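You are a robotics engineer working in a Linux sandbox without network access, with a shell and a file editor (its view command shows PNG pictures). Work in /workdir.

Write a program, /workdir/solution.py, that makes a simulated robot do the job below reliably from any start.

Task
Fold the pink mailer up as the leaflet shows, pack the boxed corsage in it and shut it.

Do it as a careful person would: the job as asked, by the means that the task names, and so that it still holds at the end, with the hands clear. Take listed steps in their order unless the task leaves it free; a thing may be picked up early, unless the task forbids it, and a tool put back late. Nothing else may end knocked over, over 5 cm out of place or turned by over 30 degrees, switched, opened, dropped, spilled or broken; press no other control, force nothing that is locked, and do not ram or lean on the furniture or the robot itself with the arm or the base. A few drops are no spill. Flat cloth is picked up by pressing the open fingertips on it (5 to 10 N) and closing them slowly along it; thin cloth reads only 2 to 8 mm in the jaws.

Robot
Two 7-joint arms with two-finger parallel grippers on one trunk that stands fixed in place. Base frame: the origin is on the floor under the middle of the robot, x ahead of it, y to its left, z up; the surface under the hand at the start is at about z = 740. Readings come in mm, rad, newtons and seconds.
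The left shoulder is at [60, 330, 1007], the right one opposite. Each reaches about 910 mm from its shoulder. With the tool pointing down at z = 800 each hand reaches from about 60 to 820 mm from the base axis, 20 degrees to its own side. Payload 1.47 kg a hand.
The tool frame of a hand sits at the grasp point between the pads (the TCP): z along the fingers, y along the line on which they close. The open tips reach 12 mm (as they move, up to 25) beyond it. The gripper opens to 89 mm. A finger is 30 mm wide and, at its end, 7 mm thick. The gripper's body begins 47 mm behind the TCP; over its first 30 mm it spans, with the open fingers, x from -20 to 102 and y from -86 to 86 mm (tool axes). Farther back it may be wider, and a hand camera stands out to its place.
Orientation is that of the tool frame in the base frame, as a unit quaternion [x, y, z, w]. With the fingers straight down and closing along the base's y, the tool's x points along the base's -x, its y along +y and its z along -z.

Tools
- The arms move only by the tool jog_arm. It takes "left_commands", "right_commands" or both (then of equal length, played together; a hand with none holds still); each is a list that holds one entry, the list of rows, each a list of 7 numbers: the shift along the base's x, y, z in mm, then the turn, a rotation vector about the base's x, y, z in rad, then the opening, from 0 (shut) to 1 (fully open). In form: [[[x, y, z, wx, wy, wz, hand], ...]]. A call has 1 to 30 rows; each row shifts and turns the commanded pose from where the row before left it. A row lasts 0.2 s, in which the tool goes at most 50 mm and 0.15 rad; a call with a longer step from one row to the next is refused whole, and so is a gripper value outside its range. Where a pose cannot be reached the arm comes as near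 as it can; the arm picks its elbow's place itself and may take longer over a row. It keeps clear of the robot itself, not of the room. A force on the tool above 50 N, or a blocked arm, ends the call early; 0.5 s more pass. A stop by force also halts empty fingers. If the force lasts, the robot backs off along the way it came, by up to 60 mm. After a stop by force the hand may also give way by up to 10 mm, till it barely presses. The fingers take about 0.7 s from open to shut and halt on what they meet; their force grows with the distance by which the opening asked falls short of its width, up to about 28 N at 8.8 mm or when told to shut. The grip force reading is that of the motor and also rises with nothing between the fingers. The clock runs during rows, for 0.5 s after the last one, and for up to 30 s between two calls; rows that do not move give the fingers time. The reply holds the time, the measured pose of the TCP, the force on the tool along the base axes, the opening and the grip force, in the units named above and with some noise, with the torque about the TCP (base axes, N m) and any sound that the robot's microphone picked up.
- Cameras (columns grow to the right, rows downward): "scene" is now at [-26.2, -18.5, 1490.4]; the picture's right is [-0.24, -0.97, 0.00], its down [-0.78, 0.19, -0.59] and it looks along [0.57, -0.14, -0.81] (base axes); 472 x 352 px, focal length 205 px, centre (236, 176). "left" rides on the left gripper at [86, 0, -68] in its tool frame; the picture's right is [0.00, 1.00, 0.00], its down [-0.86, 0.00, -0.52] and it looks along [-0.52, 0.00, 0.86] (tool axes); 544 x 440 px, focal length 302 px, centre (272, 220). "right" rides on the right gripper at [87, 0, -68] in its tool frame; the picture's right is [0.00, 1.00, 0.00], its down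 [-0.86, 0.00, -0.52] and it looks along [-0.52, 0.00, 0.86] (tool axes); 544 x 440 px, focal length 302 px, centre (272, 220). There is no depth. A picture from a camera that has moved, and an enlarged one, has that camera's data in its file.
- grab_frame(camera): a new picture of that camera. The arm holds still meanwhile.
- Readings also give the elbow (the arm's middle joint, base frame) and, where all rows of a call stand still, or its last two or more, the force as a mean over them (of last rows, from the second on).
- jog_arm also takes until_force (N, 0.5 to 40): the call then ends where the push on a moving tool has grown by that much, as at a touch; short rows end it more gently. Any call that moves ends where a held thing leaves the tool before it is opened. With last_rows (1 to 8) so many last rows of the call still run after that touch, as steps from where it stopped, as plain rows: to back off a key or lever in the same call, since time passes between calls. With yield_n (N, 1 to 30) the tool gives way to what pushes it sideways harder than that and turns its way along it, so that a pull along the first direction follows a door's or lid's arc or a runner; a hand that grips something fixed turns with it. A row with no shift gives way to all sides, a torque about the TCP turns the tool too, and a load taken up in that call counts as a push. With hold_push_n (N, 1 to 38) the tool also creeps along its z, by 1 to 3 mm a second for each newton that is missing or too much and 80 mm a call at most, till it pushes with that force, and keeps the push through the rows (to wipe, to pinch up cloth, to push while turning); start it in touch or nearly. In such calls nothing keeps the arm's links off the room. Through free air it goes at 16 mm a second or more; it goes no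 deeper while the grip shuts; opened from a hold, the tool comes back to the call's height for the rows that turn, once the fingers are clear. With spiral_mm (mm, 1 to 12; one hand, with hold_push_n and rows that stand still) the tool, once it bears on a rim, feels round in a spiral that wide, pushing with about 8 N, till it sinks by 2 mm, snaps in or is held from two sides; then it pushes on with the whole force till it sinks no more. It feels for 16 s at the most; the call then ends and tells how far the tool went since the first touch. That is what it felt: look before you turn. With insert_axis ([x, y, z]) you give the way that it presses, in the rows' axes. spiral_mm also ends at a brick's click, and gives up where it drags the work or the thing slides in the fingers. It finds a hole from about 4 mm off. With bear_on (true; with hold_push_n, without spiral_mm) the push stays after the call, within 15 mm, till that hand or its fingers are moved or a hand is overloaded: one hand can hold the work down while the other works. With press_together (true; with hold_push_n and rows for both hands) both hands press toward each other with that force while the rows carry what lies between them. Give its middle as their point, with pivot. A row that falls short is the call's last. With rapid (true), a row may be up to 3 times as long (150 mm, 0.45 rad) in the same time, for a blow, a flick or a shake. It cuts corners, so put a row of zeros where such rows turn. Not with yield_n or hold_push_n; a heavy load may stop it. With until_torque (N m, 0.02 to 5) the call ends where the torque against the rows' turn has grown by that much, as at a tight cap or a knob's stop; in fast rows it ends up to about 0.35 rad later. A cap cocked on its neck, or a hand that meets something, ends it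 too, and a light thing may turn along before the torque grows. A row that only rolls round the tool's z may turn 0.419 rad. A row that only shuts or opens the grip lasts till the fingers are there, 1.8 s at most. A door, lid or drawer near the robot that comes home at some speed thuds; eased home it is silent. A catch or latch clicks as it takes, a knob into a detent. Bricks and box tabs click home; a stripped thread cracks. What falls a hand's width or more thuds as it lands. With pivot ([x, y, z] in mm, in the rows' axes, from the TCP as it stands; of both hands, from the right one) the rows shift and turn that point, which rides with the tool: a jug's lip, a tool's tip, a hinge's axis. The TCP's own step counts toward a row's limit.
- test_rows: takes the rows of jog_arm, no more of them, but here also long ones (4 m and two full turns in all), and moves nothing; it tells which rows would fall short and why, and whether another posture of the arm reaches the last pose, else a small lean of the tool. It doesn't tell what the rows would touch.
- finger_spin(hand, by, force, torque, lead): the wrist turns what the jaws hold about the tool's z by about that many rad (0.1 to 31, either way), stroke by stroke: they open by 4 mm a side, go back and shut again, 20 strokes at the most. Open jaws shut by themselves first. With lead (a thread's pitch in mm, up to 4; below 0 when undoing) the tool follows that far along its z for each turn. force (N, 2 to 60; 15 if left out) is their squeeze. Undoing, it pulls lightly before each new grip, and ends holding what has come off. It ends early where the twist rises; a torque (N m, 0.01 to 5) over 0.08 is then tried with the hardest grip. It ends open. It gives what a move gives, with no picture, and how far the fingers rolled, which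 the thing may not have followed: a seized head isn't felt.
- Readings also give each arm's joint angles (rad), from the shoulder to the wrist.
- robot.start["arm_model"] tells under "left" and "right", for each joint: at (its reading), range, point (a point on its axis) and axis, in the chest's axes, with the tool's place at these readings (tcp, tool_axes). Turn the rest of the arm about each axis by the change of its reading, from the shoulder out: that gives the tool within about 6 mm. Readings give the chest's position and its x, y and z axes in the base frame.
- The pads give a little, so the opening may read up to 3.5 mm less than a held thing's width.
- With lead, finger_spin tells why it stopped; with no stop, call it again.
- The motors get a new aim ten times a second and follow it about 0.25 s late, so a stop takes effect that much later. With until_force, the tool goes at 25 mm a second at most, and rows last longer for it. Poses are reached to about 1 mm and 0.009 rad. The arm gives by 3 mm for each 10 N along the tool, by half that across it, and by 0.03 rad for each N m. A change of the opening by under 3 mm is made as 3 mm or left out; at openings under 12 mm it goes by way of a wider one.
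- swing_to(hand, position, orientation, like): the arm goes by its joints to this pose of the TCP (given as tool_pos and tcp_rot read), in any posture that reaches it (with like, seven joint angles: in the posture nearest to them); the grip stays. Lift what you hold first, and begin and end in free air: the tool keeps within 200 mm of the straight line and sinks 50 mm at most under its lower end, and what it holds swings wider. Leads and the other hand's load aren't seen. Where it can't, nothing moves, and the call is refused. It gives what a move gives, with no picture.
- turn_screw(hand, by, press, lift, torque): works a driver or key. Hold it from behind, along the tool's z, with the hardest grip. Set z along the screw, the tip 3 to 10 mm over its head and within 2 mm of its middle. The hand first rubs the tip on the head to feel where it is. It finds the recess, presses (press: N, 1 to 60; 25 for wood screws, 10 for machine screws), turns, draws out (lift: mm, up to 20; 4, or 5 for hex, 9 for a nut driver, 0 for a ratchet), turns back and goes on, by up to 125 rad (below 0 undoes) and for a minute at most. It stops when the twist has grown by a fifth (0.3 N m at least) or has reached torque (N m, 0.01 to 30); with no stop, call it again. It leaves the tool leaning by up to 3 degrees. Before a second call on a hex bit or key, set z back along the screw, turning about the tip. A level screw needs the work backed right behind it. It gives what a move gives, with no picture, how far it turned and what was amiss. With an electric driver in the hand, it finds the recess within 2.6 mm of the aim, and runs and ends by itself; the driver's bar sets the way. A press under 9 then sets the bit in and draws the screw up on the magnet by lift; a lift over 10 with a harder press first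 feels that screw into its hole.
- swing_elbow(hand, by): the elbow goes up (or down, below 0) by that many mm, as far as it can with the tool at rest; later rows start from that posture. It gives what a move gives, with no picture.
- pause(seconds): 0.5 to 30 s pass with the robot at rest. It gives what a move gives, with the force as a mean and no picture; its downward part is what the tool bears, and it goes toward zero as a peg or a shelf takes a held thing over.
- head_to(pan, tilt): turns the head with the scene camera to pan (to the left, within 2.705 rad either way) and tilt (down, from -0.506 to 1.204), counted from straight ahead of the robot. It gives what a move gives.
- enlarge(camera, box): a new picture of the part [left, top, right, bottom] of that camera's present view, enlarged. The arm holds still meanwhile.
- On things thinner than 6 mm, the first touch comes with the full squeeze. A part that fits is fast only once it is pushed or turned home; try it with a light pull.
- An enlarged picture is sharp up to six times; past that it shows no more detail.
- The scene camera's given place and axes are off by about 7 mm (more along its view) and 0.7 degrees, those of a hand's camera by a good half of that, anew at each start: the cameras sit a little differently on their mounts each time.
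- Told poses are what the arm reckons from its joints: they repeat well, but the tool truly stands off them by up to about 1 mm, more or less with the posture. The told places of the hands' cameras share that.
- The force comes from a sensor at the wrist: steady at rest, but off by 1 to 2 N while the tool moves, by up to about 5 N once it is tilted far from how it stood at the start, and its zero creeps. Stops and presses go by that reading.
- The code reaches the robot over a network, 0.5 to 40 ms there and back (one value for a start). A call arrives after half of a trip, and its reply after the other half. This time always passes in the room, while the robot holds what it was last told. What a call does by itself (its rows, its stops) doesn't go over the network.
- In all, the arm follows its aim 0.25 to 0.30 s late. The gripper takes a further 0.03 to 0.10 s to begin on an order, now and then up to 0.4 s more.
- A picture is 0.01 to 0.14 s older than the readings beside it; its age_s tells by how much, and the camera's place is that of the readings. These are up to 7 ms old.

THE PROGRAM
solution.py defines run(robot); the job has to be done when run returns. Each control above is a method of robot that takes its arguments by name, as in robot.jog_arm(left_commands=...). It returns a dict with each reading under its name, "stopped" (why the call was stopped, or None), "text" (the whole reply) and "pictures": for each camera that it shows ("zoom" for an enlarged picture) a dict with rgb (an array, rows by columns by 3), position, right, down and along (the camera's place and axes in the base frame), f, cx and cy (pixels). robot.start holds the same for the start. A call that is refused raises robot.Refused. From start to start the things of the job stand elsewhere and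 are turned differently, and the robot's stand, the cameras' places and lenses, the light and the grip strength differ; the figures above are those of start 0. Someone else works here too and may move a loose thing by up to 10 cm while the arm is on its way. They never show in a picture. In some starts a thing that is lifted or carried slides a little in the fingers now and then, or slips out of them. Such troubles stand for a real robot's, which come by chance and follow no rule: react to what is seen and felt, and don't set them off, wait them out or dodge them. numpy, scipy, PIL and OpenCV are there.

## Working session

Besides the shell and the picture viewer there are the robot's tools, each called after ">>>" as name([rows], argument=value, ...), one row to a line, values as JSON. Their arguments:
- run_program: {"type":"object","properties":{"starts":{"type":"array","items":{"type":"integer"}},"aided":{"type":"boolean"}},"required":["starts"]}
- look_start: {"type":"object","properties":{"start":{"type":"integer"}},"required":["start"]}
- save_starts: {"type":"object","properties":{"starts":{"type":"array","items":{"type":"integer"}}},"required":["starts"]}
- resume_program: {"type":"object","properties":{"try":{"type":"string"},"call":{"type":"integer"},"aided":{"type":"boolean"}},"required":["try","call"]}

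Start 0 reads:
clock: 0.0
left_tool_pos: [439.0, 144.0, 1031.7]
left_tcp_rot: [-0.001, 1.0, -0.002, 0.0]
left_contact_force: [0.0, 0.0, 0.0]
left_wrist_torque: [0.0, 0.0, 0.0]
left_opening: 88.8
left_grip_force: 0.0
left_joint angles: [0.703, -0.197, -0.227, 2.059, -0.042, 1.274, -2.648]
left_elbow: [62.0, 344.1, 1304.1]
right_tool_pos: [392.3, -245.4, 1070.8]
right_tcp_rot: [-0.001, 1.0, -0.001, 0.001]
right_contact_force: [0.0, 0.0, 0.0]
right_wrist_torque: [0.0, 0.0, 0.0]
right_opening: 88.8
right_grip_force: 0.0
right_joint angles: [0.946, -0.553, -0.52, 2.175, -0.269, 1.463, -2.621]
right_elbow: [13.9, -438.8, 1280.0]
chest position: [-0.0, -0.0, 1006.9]
chest axes: [[1.0, 0.0, 0.0], [0.0, 1.0, 0.0], [0.0, 0.0, 1.0]]
head pan, tilt: [-0.241, 0.941]
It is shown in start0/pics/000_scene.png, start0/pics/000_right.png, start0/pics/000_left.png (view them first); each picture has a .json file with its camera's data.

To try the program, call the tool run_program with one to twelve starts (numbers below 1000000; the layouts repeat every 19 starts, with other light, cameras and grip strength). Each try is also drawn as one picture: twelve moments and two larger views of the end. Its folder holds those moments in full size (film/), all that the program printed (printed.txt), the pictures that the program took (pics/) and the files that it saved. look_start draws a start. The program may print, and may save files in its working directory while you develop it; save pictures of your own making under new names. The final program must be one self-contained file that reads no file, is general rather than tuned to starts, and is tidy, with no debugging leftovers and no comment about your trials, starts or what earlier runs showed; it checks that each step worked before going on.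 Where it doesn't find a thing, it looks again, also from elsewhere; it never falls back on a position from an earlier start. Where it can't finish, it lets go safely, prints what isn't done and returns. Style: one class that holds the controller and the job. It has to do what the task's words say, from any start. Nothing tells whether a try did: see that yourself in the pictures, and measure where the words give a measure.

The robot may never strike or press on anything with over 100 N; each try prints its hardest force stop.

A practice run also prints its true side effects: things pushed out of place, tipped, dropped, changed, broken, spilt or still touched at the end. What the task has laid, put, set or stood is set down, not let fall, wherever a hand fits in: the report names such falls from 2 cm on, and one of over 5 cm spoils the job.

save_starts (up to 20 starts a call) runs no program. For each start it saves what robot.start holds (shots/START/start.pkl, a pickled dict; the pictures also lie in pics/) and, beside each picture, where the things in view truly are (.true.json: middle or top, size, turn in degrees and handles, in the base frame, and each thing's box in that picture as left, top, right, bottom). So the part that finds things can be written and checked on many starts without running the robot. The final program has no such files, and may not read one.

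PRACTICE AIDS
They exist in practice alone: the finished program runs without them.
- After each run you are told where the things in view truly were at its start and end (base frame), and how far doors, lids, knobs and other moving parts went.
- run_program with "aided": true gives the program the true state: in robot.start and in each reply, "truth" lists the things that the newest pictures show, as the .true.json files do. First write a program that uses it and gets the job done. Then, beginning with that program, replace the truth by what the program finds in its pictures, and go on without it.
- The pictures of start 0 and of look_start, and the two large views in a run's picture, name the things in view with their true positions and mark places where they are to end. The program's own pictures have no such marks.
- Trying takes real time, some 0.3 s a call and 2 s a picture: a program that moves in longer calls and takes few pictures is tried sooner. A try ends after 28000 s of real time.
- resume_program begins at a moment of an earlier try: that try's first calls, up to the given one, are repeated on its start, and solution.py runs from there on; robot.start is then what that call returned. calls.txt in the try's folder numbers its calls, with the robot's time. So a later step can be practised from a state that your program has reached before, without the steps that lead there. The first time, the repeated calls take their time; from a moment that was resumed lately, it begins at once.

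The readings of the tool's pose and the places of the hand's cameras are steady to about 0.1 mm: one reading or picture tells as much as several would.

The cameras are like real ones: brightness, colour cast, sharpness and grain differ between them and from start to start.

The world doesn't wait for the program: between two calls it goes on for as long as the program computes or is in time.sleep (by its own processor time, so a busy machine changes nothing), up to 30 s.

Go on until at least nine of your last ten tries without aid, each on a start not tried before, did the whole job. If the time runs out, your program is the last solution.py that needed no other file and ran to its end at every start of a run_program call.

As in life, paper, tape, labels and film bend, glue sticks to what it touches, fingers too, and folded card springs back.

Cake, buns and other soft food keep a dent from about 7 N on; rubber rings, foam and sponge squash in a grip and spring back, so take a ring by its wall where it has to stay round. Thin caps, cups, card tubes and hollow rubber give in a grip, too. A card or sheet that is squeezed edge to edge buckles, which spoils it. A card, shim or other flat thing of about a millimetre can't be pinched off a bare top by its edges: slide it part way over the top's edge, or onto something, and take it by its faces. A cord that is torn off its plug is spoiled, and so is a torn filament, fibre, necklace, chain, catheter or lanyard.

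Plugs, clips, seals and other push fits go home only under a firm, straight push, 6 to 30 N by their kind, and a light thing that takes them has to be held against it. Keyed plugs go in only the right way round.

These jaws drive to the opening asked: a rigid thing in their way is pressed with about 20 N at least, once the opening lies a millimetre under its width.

```bash
cd /workdir && ls -laR . | head -50 && cat start0/pics/*.json; nproc; python3 -c "import cv2, scipy, numpy; print(cv2.__version__, scipy.__version__, numpy.__version__)"
```

```text
.:
total 16
drwxr-xr-x  4 agent agent 4096 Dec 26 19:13 .
drwxr-xr-x 22 root  root  4096 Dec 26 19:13 ..
drwxr-xr-x  2 agent agent 4096 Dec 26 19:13 pics
drwxr-xr-x  3 agent agent 4096 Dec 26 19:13 start0

./pics:
total 8
drwxr-xr-x 2 agent agent 4096 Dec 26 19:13 .
drwxr-xr-x 4 agent agent 4096 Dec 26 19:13 ..

./start0:
total 12
drwxr-xr-x 3 agent agent 4096 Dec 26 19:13 .
drwxr-xr-x 4 agent agent 4096 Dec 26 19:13 ..
drwxr-xr-x 2 agent agent 4096 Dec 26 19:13 pics

./start0/pics:
total 884
drwxr-xr-x 2 agent agent   4096 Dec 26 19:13 .
drwxr-xr-x 3 agent agent   4096 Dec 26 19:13 ..
-rw-r--r-- 1 agent agent    195 Jan  1  1970 000_left.json
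-rw-r--r-- 1 agent agent 277065 Jan  1  1970 000_left.png
-rw-r--r-- 1 agent agent    196 Jan  1  1970 000_right.json
-rw-r--r-- 1 agent agent 326544 Jan  1  1970 000_right.png
-rw-r--r-- 1 agent agent    197 Jan  1  1970 000_scene.json
-rw-r--r-- 1 agent agent 274840 Jan  1  1970 000_scene.png
{"position": [351.9, 143.7, 1099.5], "right": [-0.0017, 1.0, -0.0038], "down": [0.8567, 0.0033, 0.5157], "along": [0.5157, -0.0024, -0.8567], "f": 302.2, "cx": 272.0, "cy": 220.0, "age_s": 0.091}{"position": [305.1, -245.4, 1139.5], "right": [-0.0018, 1.0, -0.0031], "down": [0.8557, 0.0031, 0.5176], "along": [0.5176, -0.0017, -0.8557], "f": 302.2, "cx": 272.0, "cy": 220.0, "age_s": 0.097}{"position": [-26.2, -18.5, 1490.4], "right": [-0.2382, -0.9712, 0.0], "down": [-0.7848, 0.1925, -0.5891], "along": [0.5721, -0.1403, -0.8081], "f": 205.3, "cx": 236.0, "cy": 176.0, "age_s": 0.103}2
4.12.0 1.16.1 2.3.5
```

View /workdir/start0/pics/000_scene.png

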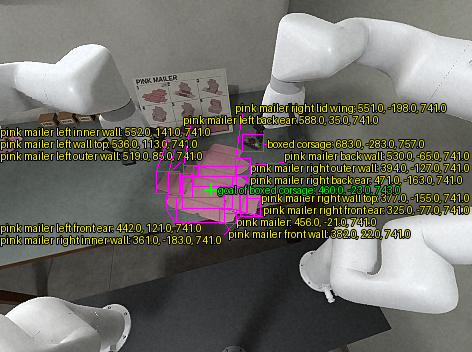

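View /workdir/start0/pics/000_right.png

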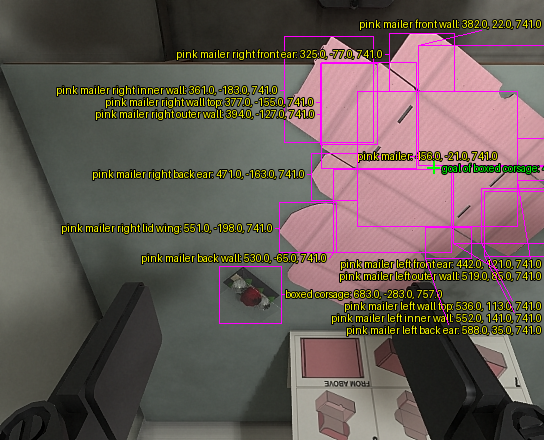

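View /workdir/start0/pics/000_left.png

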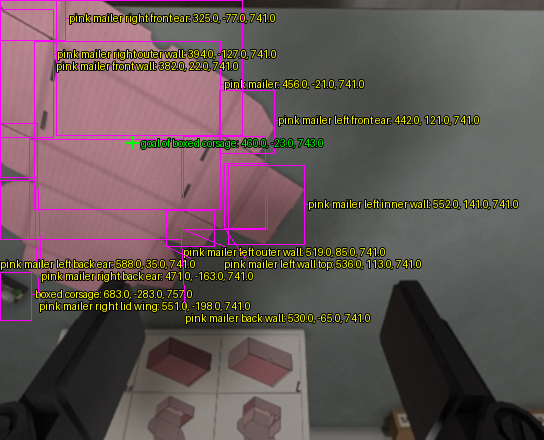

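>>> save_starts(starts=[0,1,2,3,4,5,6,7,8,9,10,11,12,13,14,15,16,17,18])

```text
shots/0: start.pkl, pics/000_scene.true.json, pics/000_right.true.json, pics/000_left.true.json
shots/1: start.pkl, pics/000_scene.true.json, pics/000_right.true.json, pics/000_left.true.json
shots/2: start.pkl, pics/000_scene.true.json, pics/000_right.true.json, pics/000_left.true.json
shots/3: start.pkl, pics/000_scene.true.json, pics/000_right.true.json, pics/000_left.true.json
shots/4: start.pkl, pics/000_scene.true.json, pics/000_right.true.json, pics/000_left.true.json
shots/5: start.pkl, pics/000_scene.true.json, pics/000_right.true.json, pics/000_left.true.json
shots/6: start.pkl, pics/000_scene.true.json, pics/000_right.true.json, pics/000_left.true.json
shots/7: start.pkl, pics/000_scene.true.json, pics/000_right.true.json, pics/000_left.true.json
shots/8: start.pkl, pics/000_scene.true.json, pics/000_right.true.json, pics/000_left.true.json
shots/9: start.pkl, pics/000_scene.true.json, pics/000_right.true.json, pics/000_left.true.json
shots/10: start.pkl, pics/000_scene.true.json, pics/000_right.true.json, pics/000_left.true.json
shots/11: start.pkl, pics/000_scene.true.json, pics/000_right.true.json, pics/000_left.true.json
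shots/12: start.pkl, pics/000_scene.true.json, pics/000_right.true.json, pics/000_left.true.json
shots/13: start.pkl, pics/000_scene.true.json, pics/000_right.true.json, pics/000_left.true.json
shots/14: start.pkl, pics/000_scene.true.json, pics/000_right.true.json, pics/000_left.true.json
shots/15: start.pkl, pics/000_scene.true.json, pics/000_right.true.json, pics/000_left.true.json
shots/16: start.pkl, pics/000_scene.true.json, pics/000_right.true.json, pics/000_left.true.json
shots/17: start.pkl, pics/000_scene.true.json, pics/000_right.true.json, pics/000_left.true.json
shots/18: start.pkl, pics/000_scene.true.json, pics/000_right.true.json, pics/000_left.true.json
```

```bash
cd /workdir && ls -R shots/0; cat shots/0/pics/000_scene.true.json; echo; python3 -c "
import pickle
s=pickle.load(open('shots/0/start.pkl','rb'))
for k,v in s.items():
    if k!='pictures': print(k, v)
"
```

```text
shots/0:
pics
start.pkl

shots/0/pics:
000_left.json
000_left.png
000_left.true.json
000_right.json
000_right.png
000_right.true.json
000_scene.json
000_scene.png
000_scene.true.json
{"time_s": 0.0, "things": [{"name": "pink mailer", "centre": [456.0, -21.0, 741.0], "size": [186.0, 113.0, 3.0], "yaw": -121.0, "tilt": 0, "foot_top_z": [740.0, 743.0], "box": [182, 176, 232, 208]}, {"name": "boxed corsage", "centre": [683.0, -283.0, 757.0], "size": [94.0, 54.0, 34.0], "yaw": 43.0, "tilt": 0, "foot_top_z": [740.0, 774.0], "box": [242, 134, 263, 151]}, {"name": "pink mailer inside", "top": [460.0, -23.0, 743.0], "size": [142.0, 86.0], "yaw": -121.0}, {"name": "pink mailer left front ear", "centre": [442.0, 121.0, 741.0], "handles": [[455.0, 136.0, 741.0]], "moves": "turns", "axis": [0.86, -0.51, 0.0], "pivot": [427.0, 100.0, 741.0], "now": -0.0, "shut_open": [90.0, 0.0], "box": [166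, 195, 182, 209]}, {"name": "pink mailer left outer wall", "centre": [519.0, 85.0, 741.0], "moves": "turns", "axis": [0.86, -0.51, 0.0], "pivot": [504.0, 59.0, 741.0], "now": -0.0, "shut_open": [90.0, 0.0], "box": [168, 173, 192, 197]}, {"name": "pink mailer left wall top", "centre": [536.0, 113.0, 741.0], "moves": "turns", "axis": [0.86, -0.51, 0.0], "pivot": [534.0, 110.0, 741.0], "now": 0.0, "shut_open": [90.0, 0.0], "box": [168, 173, 180, 193]}, {"name": "pink mailer left inner wall", "centre": [552.0, 141.0, 741.0], "handles": [[563.0, 159.0, 741.0]], "moves": "turns", "axis": [0.86, -0.51, 0.0], "pivot": [537.0, 116.0, 741.0], "now": 0.0, "shut_open": [90.0, 0.0], "box": [156, 171, 179, 193]}, {"name": "pink mailer front wall", "centre": [382.0, 22.0, 741.0], "moves": "turns", "axis": [0.51, 0.86, 0.0], "pivot": [408.0, 8.0, 741.0], "now": 0.0, "shut_open": [90.0, 0.0], "box": [176, 197, 224, 222]}, {"name": "pink mailer right inner wall", "centre": [361.0, -183.0, 741.0], "handles": [[350.0, -201.0, 741.0]], "moves": "turns", "axis": [-0.86, 0.51, 0.0], "pivot": [375.0, -158.0, 741.0], "now": 0.0, "shut_open": [90.0, 0.0], "box": [240, 190, 260, 216]}, {"name": "pink mailer right wall top", "centre": [377.0, -155.0, 741.0], "moves": "turns", "axis": [-0.86, 0.51, 0.0], "pivot": [379.0, -152.0, 741.0], "now": 0.0, "shut_open": [90.0, 0.0], "box": [239, 190, 247, 212]}, {"name": "pink mailer left back ear", "centre": [588.0, 35.0, 741.0], "handles": [[594.0, 54.0, 741.0]], "moves": "turns", "axis": [0.86, -0.51, 0.0], "pivot": [577.0, 12.0, 741.0], "now": 0.0, "shut_open": [90.0, 0.0], "box": [183, 165, 198, 175]}, {"name": "pink mailer right back ear", "centre": [471.0, -163.0, 741.0], "handles": [[457.0, -178.0, 741.0]], "moves": "turns", "axis": [-0.86, 0.51, 0.0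], "pivot": [485.0, -143.0, 741.0], "now": 0.0, "shut_open": [90.0, 0.0], "box": [232, 176, 246, 188]}, {"name": "pink mailer right outer wall", "centre": [394.0, -127.0, 741.0], "moves": "turns", "axis": [-0.86, 0.51, 0.0], "pivot": [409.0, -101.0, 741.0], "now": -0.0, "shut_open": [90.0, 0.0], "box": [224, 186, 246, 213]}, {"name": "pink mailer right lid wing", "centre": [551.0, -198.0, 741.0], "handles": [[551.0, -221.0, 741.0]], "moves": "turns", "axis": [-0.86, 0.51, 0.0], "pivot": [560.0, -178.0, 741.0], "now": 0.0, "shut_open": [90.0, 0.0], "box": [235, 158, 250, 175]}, {"name": "pink mailer back wall", "centre": [530.0, -65.0, 741.0], "moves": "turns", "axis": [-0.51, -0.86, 0.0], "pivot": [505.0, -50.0, 741.0], "now": -0.0, "shut_open": [90.0, 0.0], "box": [193, 166, 236, 186]}, {"name": "pink mailer right front ear", "centre": [325.0, -77.0, 741.0], "handles": [[318.0, -96.0, 741.0]], "moves": "turns", "axis": [-0.86, 0.51, 0.0], "pivot": [336.0, -54.0, 741.0], "now": -0.0, "shut_open": [90.0, 0.0], "box": [219, 209, 236, 223]}]}
stopped None
text clock: 0.0
left_tool_pos: [439.0, 144.0, 1031.7]
left_tcp_rot: [-0.001, 1.0, -0.002, 0.0]
left_contact_force: [0.0, 0.0, 0.0]
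left_wrist_torque: [0.0, 0.0, 0.0]
left_opening: 88.8
left_grip_force: 0.0
left_joint angles: [0.703, -0.197, -0.227, 2.059, -0.042, 1.274, -2.648]
left_elbow: [62.0, 344.1, 1304.1]
right_tool_pos: [392.3, -245.4, 1070.8]
right_tcp_rot: [-0.001, 1.0, -0.001, 0.001]
right_contact_force: [0.0, 0.0, 0.0]
right_wrist_torque: [0.0, 0.0, 0.0]
right_opening: 88.8
right_grip_force: 0.0
right_joint angles: [0.946, -0.553, -0.52, 2.175, -0.269, 1.463, -2.621]
right_elbow: [13.9, -438.8, 1280.0]
chest position: [-0.0, -0.0, 1006.9]
chest axes: [[1.0, 0.0, 0.0], [0.0, 1.0, 0.0], [0.0, 0.0, 1.0]]
head pan, tilt: [-0.241, 0.941]
clock 0.0
left_tool_pos [439.0, 144.0, 1031.7]
left_tcp_rot [-0.001, 1.0, -0.002, 0.0]
left_contact_force [0.0, 0.0, 0.0]
left_wrist_torque [0.0, 0.0, 0.0]
left_opening 88.8
left_grip_force 0.0
left_joint angles [0.703, -0.197, -0.227, 2.059, -0.042, 1.274, -2.648]
left_elbow [62.0, 344.1, 1304.1]
right_tool_pos [392.3, -245.4, 1070.8]
right_tcp_rot [-0.001, 1.0, -0.001, 0.001]
right_contact_force [0.0, 0.0, 0.0]
right_wrist_torque [0.0, 0.0, 0.0]
right_opening 88.8
right_grip_force 0.0
right_joint angles [0.946, -0.553, -0.52, 2.175, -0.269, 1.463, -2.621]
right_elbow [13.9, -438.8, 1280.0]
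chest position [-0.0, -0.0, 1006.9]
chest axes [[1.0, 0.0, 0.0], [0.0, 1.0, 0.0], [0.0, 0.0, 1.0]]
head pan, tilt [-0.241, 0.941]
arm_model {'left': {'at': [0.70267, -0.19687, -0.22689, 2.05896, -0.04241, 1.27392, -2.64819], 'range': [[-3.05433, 3.05433], [-2.02458, 2.05949], [-3.05433, 3.05433], [-0.05236, 3.15905], [-3.05433, 3.05433], [-1.65806, 3.10669], [-3.05433, 3.05433]], 'point': [[60.0, 330.0, 0.0], [60.0, 330.0, 0.0], [16.3, 367.0, 287.3], [62.2, 343.6, 297.3], [372.3, 180.9, 271.5], [372.3, 180.9, 271.5], [439.2, 144.6, 174.6]], 'axis': [[0.0, 0.0, -1.0], [0.6462, 0.7631, 0.0], [0.1492, -0.1264, -0.9807], [0.4613, 0.8862, -0.044], [-0.8425, 0.453, 0.2916], [0.4727, 0.8812, -0.0035], [0.0008, 0.0035, 1.0]], 'slides': [False, False, False, False, False, False, False], 'tcp': [439.1, 144.1, 24.8], 'tool_axes': [[-1.0, -0.0012, 0.0008], [-0.0012, 1.0, -0.0035], [-0.0008, -0.0035, -1.0]]}, 'right': {'at': [0.94579, -0.55344, -0.52081, 2.17468, -0.26913, 1.46259, -2.62166], 'range': [[-3.05433, 3.05433], [-2.02458, 2.05949], [-3.05433, 3.05433], [-0.05236, 3.15905], [-3.05433, 3.05433], [-1.65806, 3.10669], [-3.05433, 3.05433]], 'point': [[60.0, -330.0, 0.0], [60.0, -330.0, 0.0], [-30.1, -454.9, 249.3], [13.7, -438.7, 273.2], [326.2, -282.9, 310.6], [326.2, -282.9, 310.6], [392.2, -245.3, 213.6]], 'axis': [[0.0, 0.0, 1.0], [-0.8109, 0.5851, 0.0], [-0.3075, -0.4262, 0.8507], [-0.4557, 0.8508, 0.2615], [0.8622, 0.495, -0.1079], [-0.4982, 0.8671, -0.003], [0.0017, -0.0025, -1.0]], 'slides': [False, False, False, False, False, False, False], 'tcp': [392.5, -245.6, 63.8], 'tool_axes': [[-1.0, -0.0015, -0.0016], [-0.0015, 1.0, -0.0025], [0.0017, -0.0025, -1.0]]}}
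```

```bash
cd /workdir && python3 -c "
import pickle, json, numpy as np, cv2
ims=[]
for i in range(19):
    s=pickle.load(open(f'shots/{i}/start.pkl','rb'))
    t={}
    for c in ['scene','left','right']:
        for x in json.load(open(f'shots/{i}/pics/000_{c}.true.json'))['things']: t[x['name']]=x
    print(i, s['left_tool_pos'], s['right_tool_pos'], s['head pan, tilt'], s['chest position'])
    for n in t:
        if 'moves' not in t[n]: print('    ',n, t[n].get('centre',t[n].get('top')), t[n].get('size'), t[n].get('yaw'))
    ims.append(s['pictures']['scene']['rgb'])
ims.append(np.zeros_like(ims[0]))
g=np.vstack([np.hstack(ims[i*4:i*4+4]) for i in range(5)])
cv2.imwrite('all_scene.png', g[:,:,::-1])
"
```

```text
0 [439.0, 144.0, 1031.7] [392.3, -245.4, 1070.8] [-0.241, 0.941] [-0.0, -0.0, 1006.9]
     pink mailer [456.0, -21.0, 741.0] [186.0, 113.0, 3.0] -121.0
     boxed corsage [683.0, -283.0, 757.0] [94.0, 54.0, 34.0] 43.0
     pink mailer inside [460.0, -23.0, 743.0] [142.0, 86.0] -121.0
1 [433.4, 164.3, 1026.3] [389.1, -250.8, 1082.3] [-0.241, 1.023] [0.0, -0.0, 1007.1]
     pink mailer [421.0, 32.0, 741.0] [186.0, 113.0, 3.0] -53.0
     boxed corsage [538.0, -266.0, 757.0] [94.0, 54.0, 34.0] 90.0
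     pink mailer inside [425.0, 34.0, 743.0] [142.0, 86.0] -53.0
2 [378.5, 100.5, 1076.8] [413.2, -208.0, 1019.4] [-0.101, 0.965] [-0.2, -0.1, 1007.0]
     pink mailer [451.0, 28.0, 741.0] [186.0, 113.0, 3.0] -59.0
     boxed corsage [577.0, -295.0, 757.0] [94.0, 54.0, 34.0] 108.0
     pink mailer inside [455.0, 30.0, 743.0] [142.0, 86.0] -59.0
3 [384.2, 257.6, 1060.5] [447.2, -120.7, 1025.1] [0.113, 1.037] [-0.0, 0.1, 1007.0]
     pink mailer [344.0, 89.0, 741.0] [186.0, 113.0, 3.0] -97.0
     boxed corsage [502.0, -124.0, 757.0] [94.0, 54.0, 34.0] 157.0
     pink mailer inside [348.0, 88.0, 743.0] [142.0, 86.0] -97.0
4 [405.5, 223.6, 1030.6] [440.8, -143.5, 1028.7] [-0.084, 0.93] [-0.0, 0.0, 1007.1]
     pink mailer [467.0, 86.0, 741.0] [186.0, 113.0, 3.0] -88.0
     boxed corsage [622.0, -156.0, 757.0] [94.0, 54.0, 34.0] -15.0
     pink mailer inside [471.0, 87.0, 743.0] [142.0, 86.0] -88.0
5 [399.0, 347.5, 1064.3] [453.9, -89.8, 1033.0] [0.017, 0.998] [0.0, 0.0, 1007.2]
     pink mailer [426.0, 211.0, 741.0] [186.0, 113.0, 3.0] -71.0
     boxed corsage [498.0, -137.0, 757.0] [94.0, 54.0, 34.0] -13.0
     pink mailer inside [430.0, 213.0, 743.0] [142.0, 86.0] -71.0
6 [451.0, 104.1, 1003.9] [493.0, -391.2, 1003.0] [-0.239, 1.035] [0.1, 0.0, 1007.1]
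     pink mailer [358.0, -1.0, 741.0] [186.0, 113.0, 3.0] -65.0
     boxed corsage [480.0, -274.0, 757.0] [94.0, 54.0, 34.0] 47.0
     pink mailer inside [362.0, 1.0, 743.0] [142.0, 86.0] -65.0
7 [427.5, 361.6, 1083.7] [496.3, -89.2, 1061.3] [0.127, 1.063] [0.1, 0.2, 1007.1]
     pink mailer [315.0, 138.0, 741.0] [186.0, 113.0, 3.0] -87.0
     boxed corsage [470.0, -75.0, 757.0] [94.0, 54.0, 34.0] -123.0
     pink mailer inside [319.0, 138.0, 743.0] [142.0, 86.0] -87.0
     mailer leaflet [738.0, 122.0, 873.0] [420.0, 193.0, 265.0] -104.0
8 [414.1, 289.2, 1038.1] [460.4, -46.4, 977.2] [0.009, 1.058] [0.0, 0.0, 1007.1]
     pink mailer [320.0, 156.0, 741.0] [186.0, 113.0, 3.0] -115.0
     boxed corsage [490.0, -100.0, 757.0] [94.0, 54.0, 34.0] -52.0
     pink mailer inside [324.0, 155.0, 743.0] [142.0, 86.0] -115.0
9 [444.9, 128.1, 1017.5] [417.7, -200.1, 1039.1] [-0.218, 1.011] [-0.1, 0.1, 1007.1]
     pink mailer [390.0, 40.0, 741.0] [186.0, 113.0, 3.0] -119.0
     boxed corsage [541.0, -298.0, 757.0] [94.0, 54.0, 34.0] -149.0
     pink mailer inside [393.0, 38.0, 743.0] [142.0, 86.0] -119.0
10 [371.7, 123.3, 1070.8] [646.4, -180.8, 965.9] [0.054, 1.054] [0.0, -0.0, 1007.1]
     pink mailer [292.0, 52.0, 741.0] [186.0, 113.0, 3.0] -98.0
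     boxed corsage [477.0, -224.0, 757.0] [94.0, 54.0, 34.0] 97.0
     pink mailer inside [296.0, 51.0, 743.0] [142.0, 86.0] -98.0
     mailer leaflet [759.0, 112.0, 873.0] [420.0, 193.0, 265.0] -74.0
11 [385.6, 256.4, 1082.8] [547.8, -166.1, 974.2] [0.157, 1.016] [0.1, -0.0, 1007.0]
     pink mailer [393.0, 168.0, 741.0] [186.0, 113.0, 3.0] -52.0
     boxed corsage [565.0, -144.0, 757.0] [94.0, 54.0, 34.0] 178.0
     pink mailer inside [396.0, 170.0, 743.0] [142.0, 86.0] -52.0
     mailer leaflet [809.0, 23.0, 873.0] [420.0, 193.0, 265.0] -109.0
12 [441.7, 138.1, 1037.8] [431.1, -169.1, 1042.1] [-0.093, 0.96] [-0.0, -0.0, 1006.9]
     pink mailer [428.0, 40.0, 741.0] [186.0, 113.0, 3.0] -81.0
     boxed corsage [613.0, -209.0, 757.0] [94.0, 54.0, 34.0] 120.0
     pink mailer inside [432.0, 41.0, 743.0] [142.0, 86.0] -81.0
13 [441.8, 137.8, 1029.0] [418.7, -196.7, 1019.8] [-0.021, 1.03] [0.1, -0.1, 1007.1]
     pink mailer [405.0, 44.0, 741.0] [186.0, 113.0, 3.0] -76.0
     boxed corsage [503.0, -268.0, 757.0] [94.0, 54.0, 34.0] -170.0
     pink mailer inside [409.0, 45.0, 743.0] [142.0, 86.0] -76.0
14 [443.0, 134.1, 1020.8] [394.9, -241.9, 1082.4] [-0.262, 0.965] [0.2, -0.0, 1007.1]
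     pink mailer [440.0, -24.0, 741.0] [186.0, 113.0, 3.0] -69.0
     boxed corsage [650.0, -208.0, 757.0] [94.0, 54.0, 34.0] -139.0
     pink mailer inside [443.0, -22.0, 743.0] [142.0, 86.0] -69.0
15 [410.6, 213.8, 1080.9] [435.4, -156.8, 1041.1] [0.031, 1.018] [0.2, -0.2, 1006.8]
     pink mailer [362.0, 100.0, 741.0] [186.0, 113.0, 3.0] -53.0
     boxed corsage [578.0, -127.0, 757.0] [94.0, 54.0, 34.0] -17.0
     pink mailer inside [365.0, 102.0, 743.0] [142.0, 86.0] -53.0
16 [413.5, 208.0, 1082.4] [270.3, -535.0, 1035.1] [-0.047, 0.785] [0.0, 0.1, 1007.0]
     pink mailer [471.0, 84.0, 741.0] [186.0, 113.0, 3.0] -101.0
     boxed corsage [611.0, -300.0, 757.0] [94.0, 54.0, 34.0] -19.0
     pink mailer inside [475.0, 84.0, 743.0] [142.0, 86.0] -101.0
17 [375.3, 270.0, 1075.8] [381.5, -89.6, 1071.9] [0.04, 0.956] [-0.1, -0.1, 1006.9]
     pink mailer [473.0, 172.0, 741.0] [186.0, 113.0, 3.0] -106.0
     boxed corsage [587.0, -150.0, 757.0] [94.0, 54.0, 34.0] -60.0
     pink mailer inside [476.0, 171.0, 743.0] [142.0, 86.0] -106.0
18 [428.2, 318.7, 1029.7] [455.7, -78.7, 1007.2] [0.159, 1.079] [0.1, 0.1, 1007.0]
     pink mailer [345.0, 194.0, 741.0] [186.0, 113.0, 3.0] -51.0
     boxed corsage [436.0, -190.0, 757.0] [94.0, 54.0, 34.0] 82.0
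     pink mailer inside [348.0, 197.0, 743.0] [142.0, 86.0] -51.0
```

View /workdir/all_scene.png

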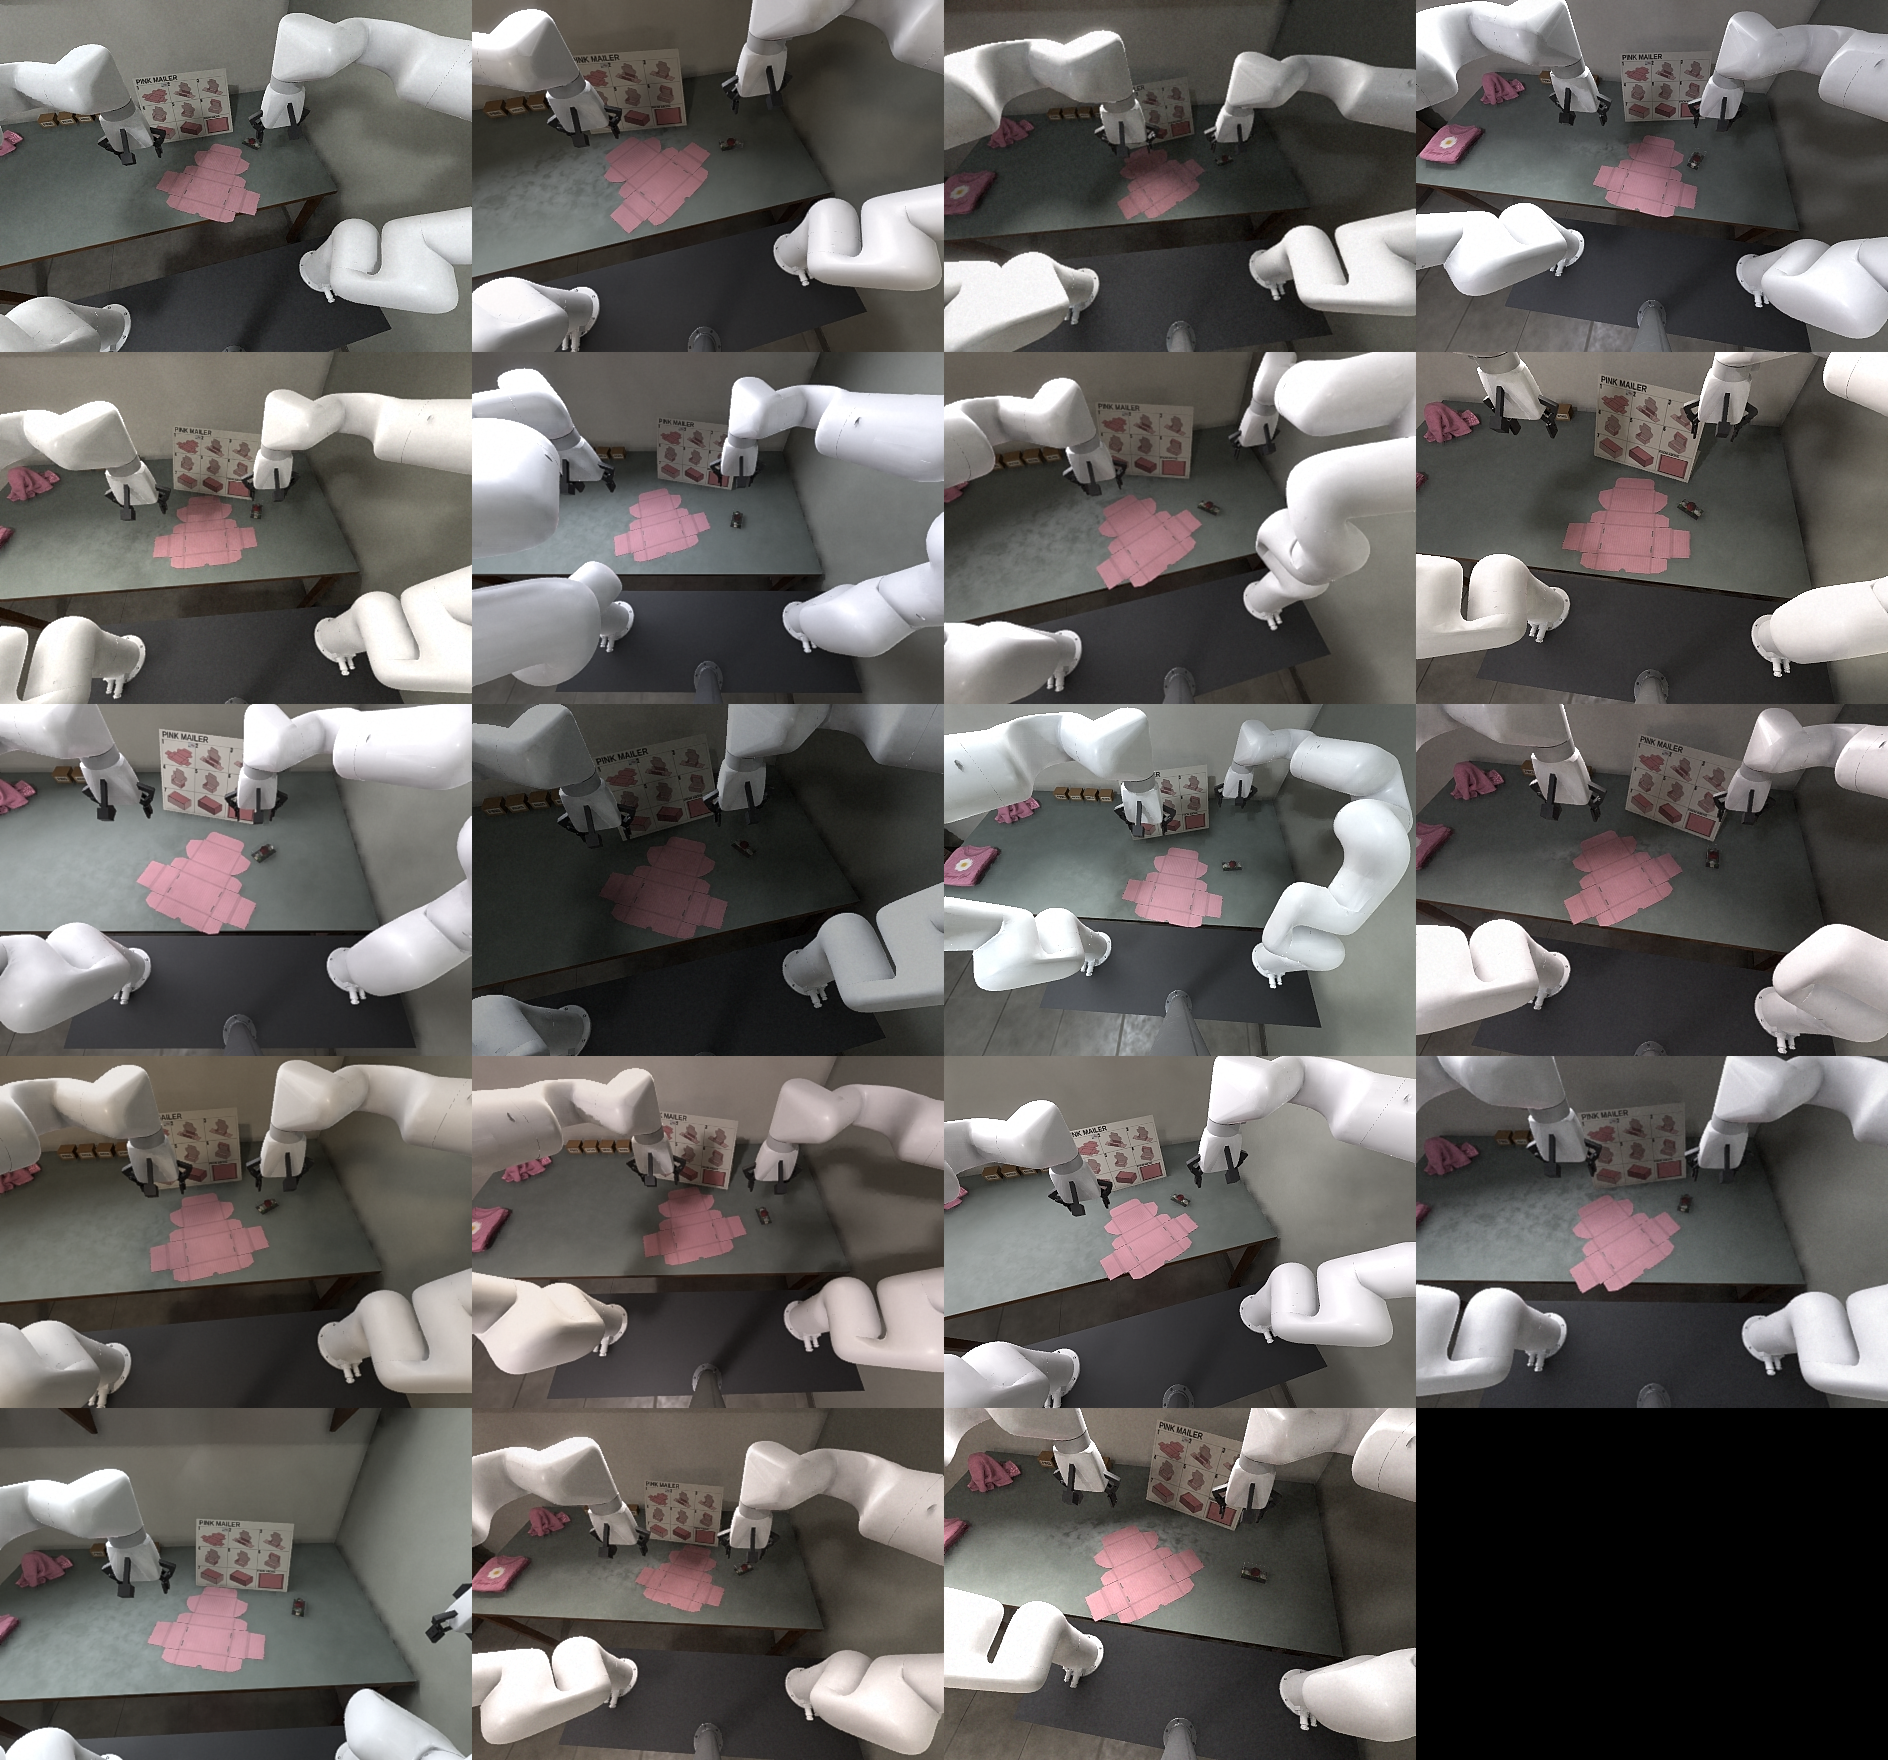

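```bash
cd /workdir && cat > solution.py <<'EOF'
import numpy as np, json
def run(robot):
    s=robot.start
    print(s.keys())
    print(json.dumps(s.get('truth')))
    r=robot.jog_arm(left_commands=[[[0,15,0,0,0,0,1]]*5], right_commands=[[[0,-30,0,0,0,0,0]]*5])
    print(r['text'])
    print(r.keys(), r['pictures'].keys())
    r=robot.enlarge(camera='scene', box=[135,25,255,135])
    r=robot.enlarge(camera='scene', box=[135,35,195,80])
    r=robot.enlarge(camera='scene', box=[175,35,245,85])
    r=robot.enlarge(camera='scene', box=[135,65,195,110])
    r=robot.enlarge(camera='scene', box=[175,70,245,130])
    r=robot.enlarge(camera='scene', box=[100,115,250,230])
    r=robot.enlarge(camera='scene', box=[205,135,245,170])
    print(r['text'])
    print({k:(v if k!='rgb' else v.shape) for k,v in r['pictures']['zoom'].items()})
EOF
```

```text
(no output)
```

>>> run_program(starts=[7], aided=true)

```text
start 7: the program ran to its end; ended at 2 s after 8 calls; force stops 0; side effects: none; picture: runs/002_start7/film.png
truly, at the start (base frame, mm): pink mailer middle [315.0, 138.0, 741.0], turned -87.0 degrees; boxed corsage middle [470.0, -75.0, 757.0], turned -123.0 degrees; pink mailer inside top [319.0, 138.0, 743.0], turned -87.0 degrees; pink mailer right lid wing middle [490.0, 43.0, 741.0], turned to 0.0 degrees (shut 90.0, open 0.0); pink mailer right back ear middle [404.0, 27.0, 741.0], turned to 0.0 degrees (shut 90.0, open 0.0); pink mailer left back ear middle [394.0, 257.0, 741.0], turned to 0.0 degrees (shut 90.0, open 0.0); pink mailer left lid wing middle [481.0, 250.0, 741.0], turned to 0.0 degrees (shut 90.0, open 0.0); pink mailer left inner wall middle [306.0, 326.0, 741.0], turned to 0.0 degrees (shut 90.0, open 0.0); pink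 mailer right inner wall middle [323.0, -50.0, 741.0], turned to 0.0 degrees (shut 90.0, open 0.0); pink mailer left wall top middle [307.0, 294.0, 741.0], turned to 0.0 degrees (shut 90.0, open 0.0); pink mailer right wall top middle [322.0, -17.0, 741.0], turned to 0.0 degrees (shut 90.0, open 0.0); pink mailer left outer wall middle [309.0, 261.0, 741.0], turned to -0.0 degrees (shut 90.0, open 0.0); pink mailer right outer wall middle [320.0, 15.0, 741.0], turned to -0.0 degrees (shut 90.0, open 0.0); mailer leaflet middle [738.0, 122.0, 873.0], turned -104.0 degrees; pink mailer lid middle [485.0, 146.0, 741.0], turned to -0.0 degrees (shut 90.0, open 0.0); pink mailer tuck flap middle [565.0, 150.0, 741.0], turned to -0.0 degrees (shut 90.0, open 0.0)
truly, at the end (base frame, mm): pink mailer middle [315.0, 138.0, 741.0], turned -87.0 degrees; boxed corsage middle [470.0, -75.0, 757.0], turned -123.0 degrees; pink mailer inside top [319.0, 138.0, 743.0], turned -87.0 degrees; pink mailer left inner wall middle [306.0, 326.0, 741.0], turned to 0.0 degrees (shut 90.0, open 0.0); pink mailer left back ear middle [394.0, 257.0, 741.0], turned to 0.0 degrees (shut 90.0, open 0.0); pink mailer left wall top middle [307.0, 294.0, 741.0], turned to 0.0 degrees (shut 90.0, open 0.0); pink mailer left lid wing middle [481.0, 250.0, 741.0], turned to 0.0 degrees (shut 90.0, open 0.0); pink mailer left outer wall middle [309.0, 261.0, 741.0], turned to -0.0 degrees (shut 90.0, open 0.0); pink mailer right inner wall middle [323.0, -50.0, 741.0], turned to 0.0 degrees (shut 90.0, open 0.0); pink mailer right wall top middle [322.0, -17.0, 741.0], turned to 0.0 degrees (shut 90.0, open 0.0); pink mailer right back ear middle [404.0, 27.0, 741.0], turned to 0.0 degrees (shut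 90.0, open 0.0); pink mailer right lid wing middle [490.0, 43.0, 741.0], turned to 0.0 degrees (shut 90.0, open 0.0); pink mailer left front ear middle [225.0, 249.0, 741.0], turned to -0.0 degrees (shut 90.0, open 0.0); pink mailer right outer wall middle [320.0, 15.0, 741.0], turned to -0.0 degrees (shut 90.0, open 0.0)
truly, parts that move: pink mailer right lid wing turns from 90 (shut) to 0 (open) degrees: 0 at the start, 0 to 0 on the way, 0 at the end; pink mailer right back ear turns from 90 (shut) to 0 (open) degrees: 0 at the start, 0 to 0 on the way, 0 at the end; pink mailer left back ear turns from 90 (shut) to 0 (open) degrees: 0 at the start, 0 to 0 on the way, 0 at the end; pink mailer left lid wing turns from 90 (shut) to 0 (open) degrees: 0 at the start, 0 to 0 on the way, 0 at the end; pink mailer left inner wall turns from 90 (shut) to 0 (open) degrees: 0 at the start, 0 to 0 on the way, 0 at the end; pink mailer right inner wall turns from 90 (shut) to 0 (open) degrees: 0 at the start, 0 to 0 on the way, 0 at the end; pink mailer left wall top turns from 90 (shut) to 0 (open) degrees: 0 at the start, 0 to 0 on the way, 0 at the end; pink mailer right wall top turns from 90 (shut) to 0 (open) degrees: 0 at the start, 0 to 0 on the way, 0 at the end
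0.0, 231.0, 741.0], "now": -0.0, "shut_open": [90.0, 0.0]}, {"name": "pink mailer right outer wall", "centre": [320.0, 15.0, 741.0], "moves": "turns", "axis": [-1.0, -0.05, 0.0], "pivot": [319.0, 45.0, 741.0], "now": -0.0, "shut_open": [90.0, 0.0]}, {"name": "mailer leaflet", "centre": [738.0, 122.0, 873.0], "size": [420.0, 193.0, 265.0], "yaw": -104.0, "tilt": 0, "foot_top_z": [740.0, 1005.0]}, {"name": "pink mailer lid", "centre": [485.0, 146.0, 741.0], "moves": "turns", "axis": [0.05, -1.0, 0.0], "pivot": [430.0, 144.0, 741.0], "now": -0.0, "shut_open": [90.0, 0.0]}, {"name": "pink mailer tuck flap", "centre": [565.0, 150.0, 741.0], "handles": [[584.0, 151.0, 741.0]], "moves": "turns", "axis": [0.05, -1.0, 0.0], "pivot": [539.0, 149.0, 741.0], "now": -0.0, "shut_open": [90.0, 0.0]}]
clock: 1.6
left_tool_pos: [427.7, 436.5, 1083.6]
left_tcp_rot: [0.0, 1.0, -0.002, 0.0]
left_contact_force: [0.3, 0.1, 0.3]
left_wrist_torque: [-0.01, 0.04, 0.0]
left_opening: 89.0
left_grip_force: 0.0
left_joint angles: [1.103, -0.749, -0.939, 1.991, -0.581, 1.637, -2.871]
left_elbow: [18.2, 507.0, 1243.0]
right_tool_pos: [495.6, -239.7, 1061.1]
right_tcp_rot: [-0.002, 1.0, -0.001, -0.001]
right_contact_force: [0.0, 0.2, 0.1]
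right_wrist_torque: [-0.03, 0.0, -0.01]
right_opening: 0.0
right_grip_force: 19.8
right_joint angles: [0.103, -0.117, 0.096, 1.899, 0.01, 1.361, -2.95]
right_elbow: [76.8, -323.1, 1304.0]
left joints allow a turn about the tool's z of: [0.873, -6.283]
right joints allow a turn about the tool's z of: [5.934, 0.0]
chest position: [0.1, 0.2, 1007.1]
chest axes: [[1.0, 0.0, 0.0], [0.0, 1.0, 0.0], [0.0, 0.0, 1.0]]
head pan, tilt: [0.127, 1.063]
dict_keys(['stopped', 'text', 'clock', 'left_tool_pos', 'left_tcp_rot', 'left_contact_force', 'left_wrist_torque', 'left_opening', 'left_grip_force', 'left_joint angles', 'left_elbow', 'right_tool_pos', 'right_tcp_rot', 'right_contact_force', 'right_wrist_torque', 'right_opening', 'right_grip_force', 'right_joint angles', 'right_elbow', "left joints allow a turn about the tool's z of", "right joints allow a turn about the tool's z of", 'chest position', 'chest axes', 'head pan, tilt', 'truth', 'pictures']) dict_keys([])
10.06 times; it has an f, cx and cy of its own
{'position': array([ -33. ,    8.8, 1481.3]), 'right': array([ 0.1268, -0.9919,  0.    ]), 'down': array([-0.8671, -0.1108, -0.4857]), 'along': array([ 0.4818,  0.0616, -0.8741]), 'f': 2372.8, 'cx': 346.6, 'cy': 412.3, 'age_s': 0.02, 'rgb': (352, 472, 3)}
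```

```bash
cd /workdir && ls -R runs/002_start7; cat runs/002_start7/calls.txt; python3 -c "
import cv2, glob, numpy as np
fs=sorted(glob.glob('runs/002_start7/pics/*zoom*.png'))
ims=[cv2.imread(f) for f in fs]
print([i.shape for i in ims])
ims=[cv2.resize(i,(472,352)) for i in ims]
while len(ims)%3: ims.append(np.zeros_like(ims[0]))
cv2.imwrite('pics/z.png', np.vstack([np.hstack(ims[i:i+3]) for i in range(0,len(ims),3)]))
"
```

```text
runs/002_start7:
calls.txt
film
film.png
pics
printed.txt
solution.py

runs/002_start7/film:
00_0s.png
01_0s.png
02_0s.png
03_0s.png
04_0s.png
05_0s.png
06_2s.png
07_2s.png
08_2s.png
09_2s.png
10_2s.png
11_2s.png

runs/002_start7/pics:
000_left.json
000_left.png
000_right.json
000_right.png
000_scene.json
000_scene.png
002_zoom.json
002_zoom.png
003_zoom.json
003_zoom.png
004_zoom.json
004_zoom.png
005_zoom.json
005_zoom.png
006_zoom.json
006_zoom.png
007_zoom.json
007_zoom.png
008_zoom.json
008_zoom.png
1 1.6 s jog_arm
2 1.6 s enlarge
3 1.6 s enlarge
4 1.6 s enlarge
5 1.6 s enlarge
6 1.6 s enlarge
7 1.6 s enlarge
8 1.7 s enlarge
[(352, 472, 3), (352, 472, 3), (352, 472, 3), (352, 472, 3), (352, 472, 3), (352, 472, 3), (352, 472, 3)]
```

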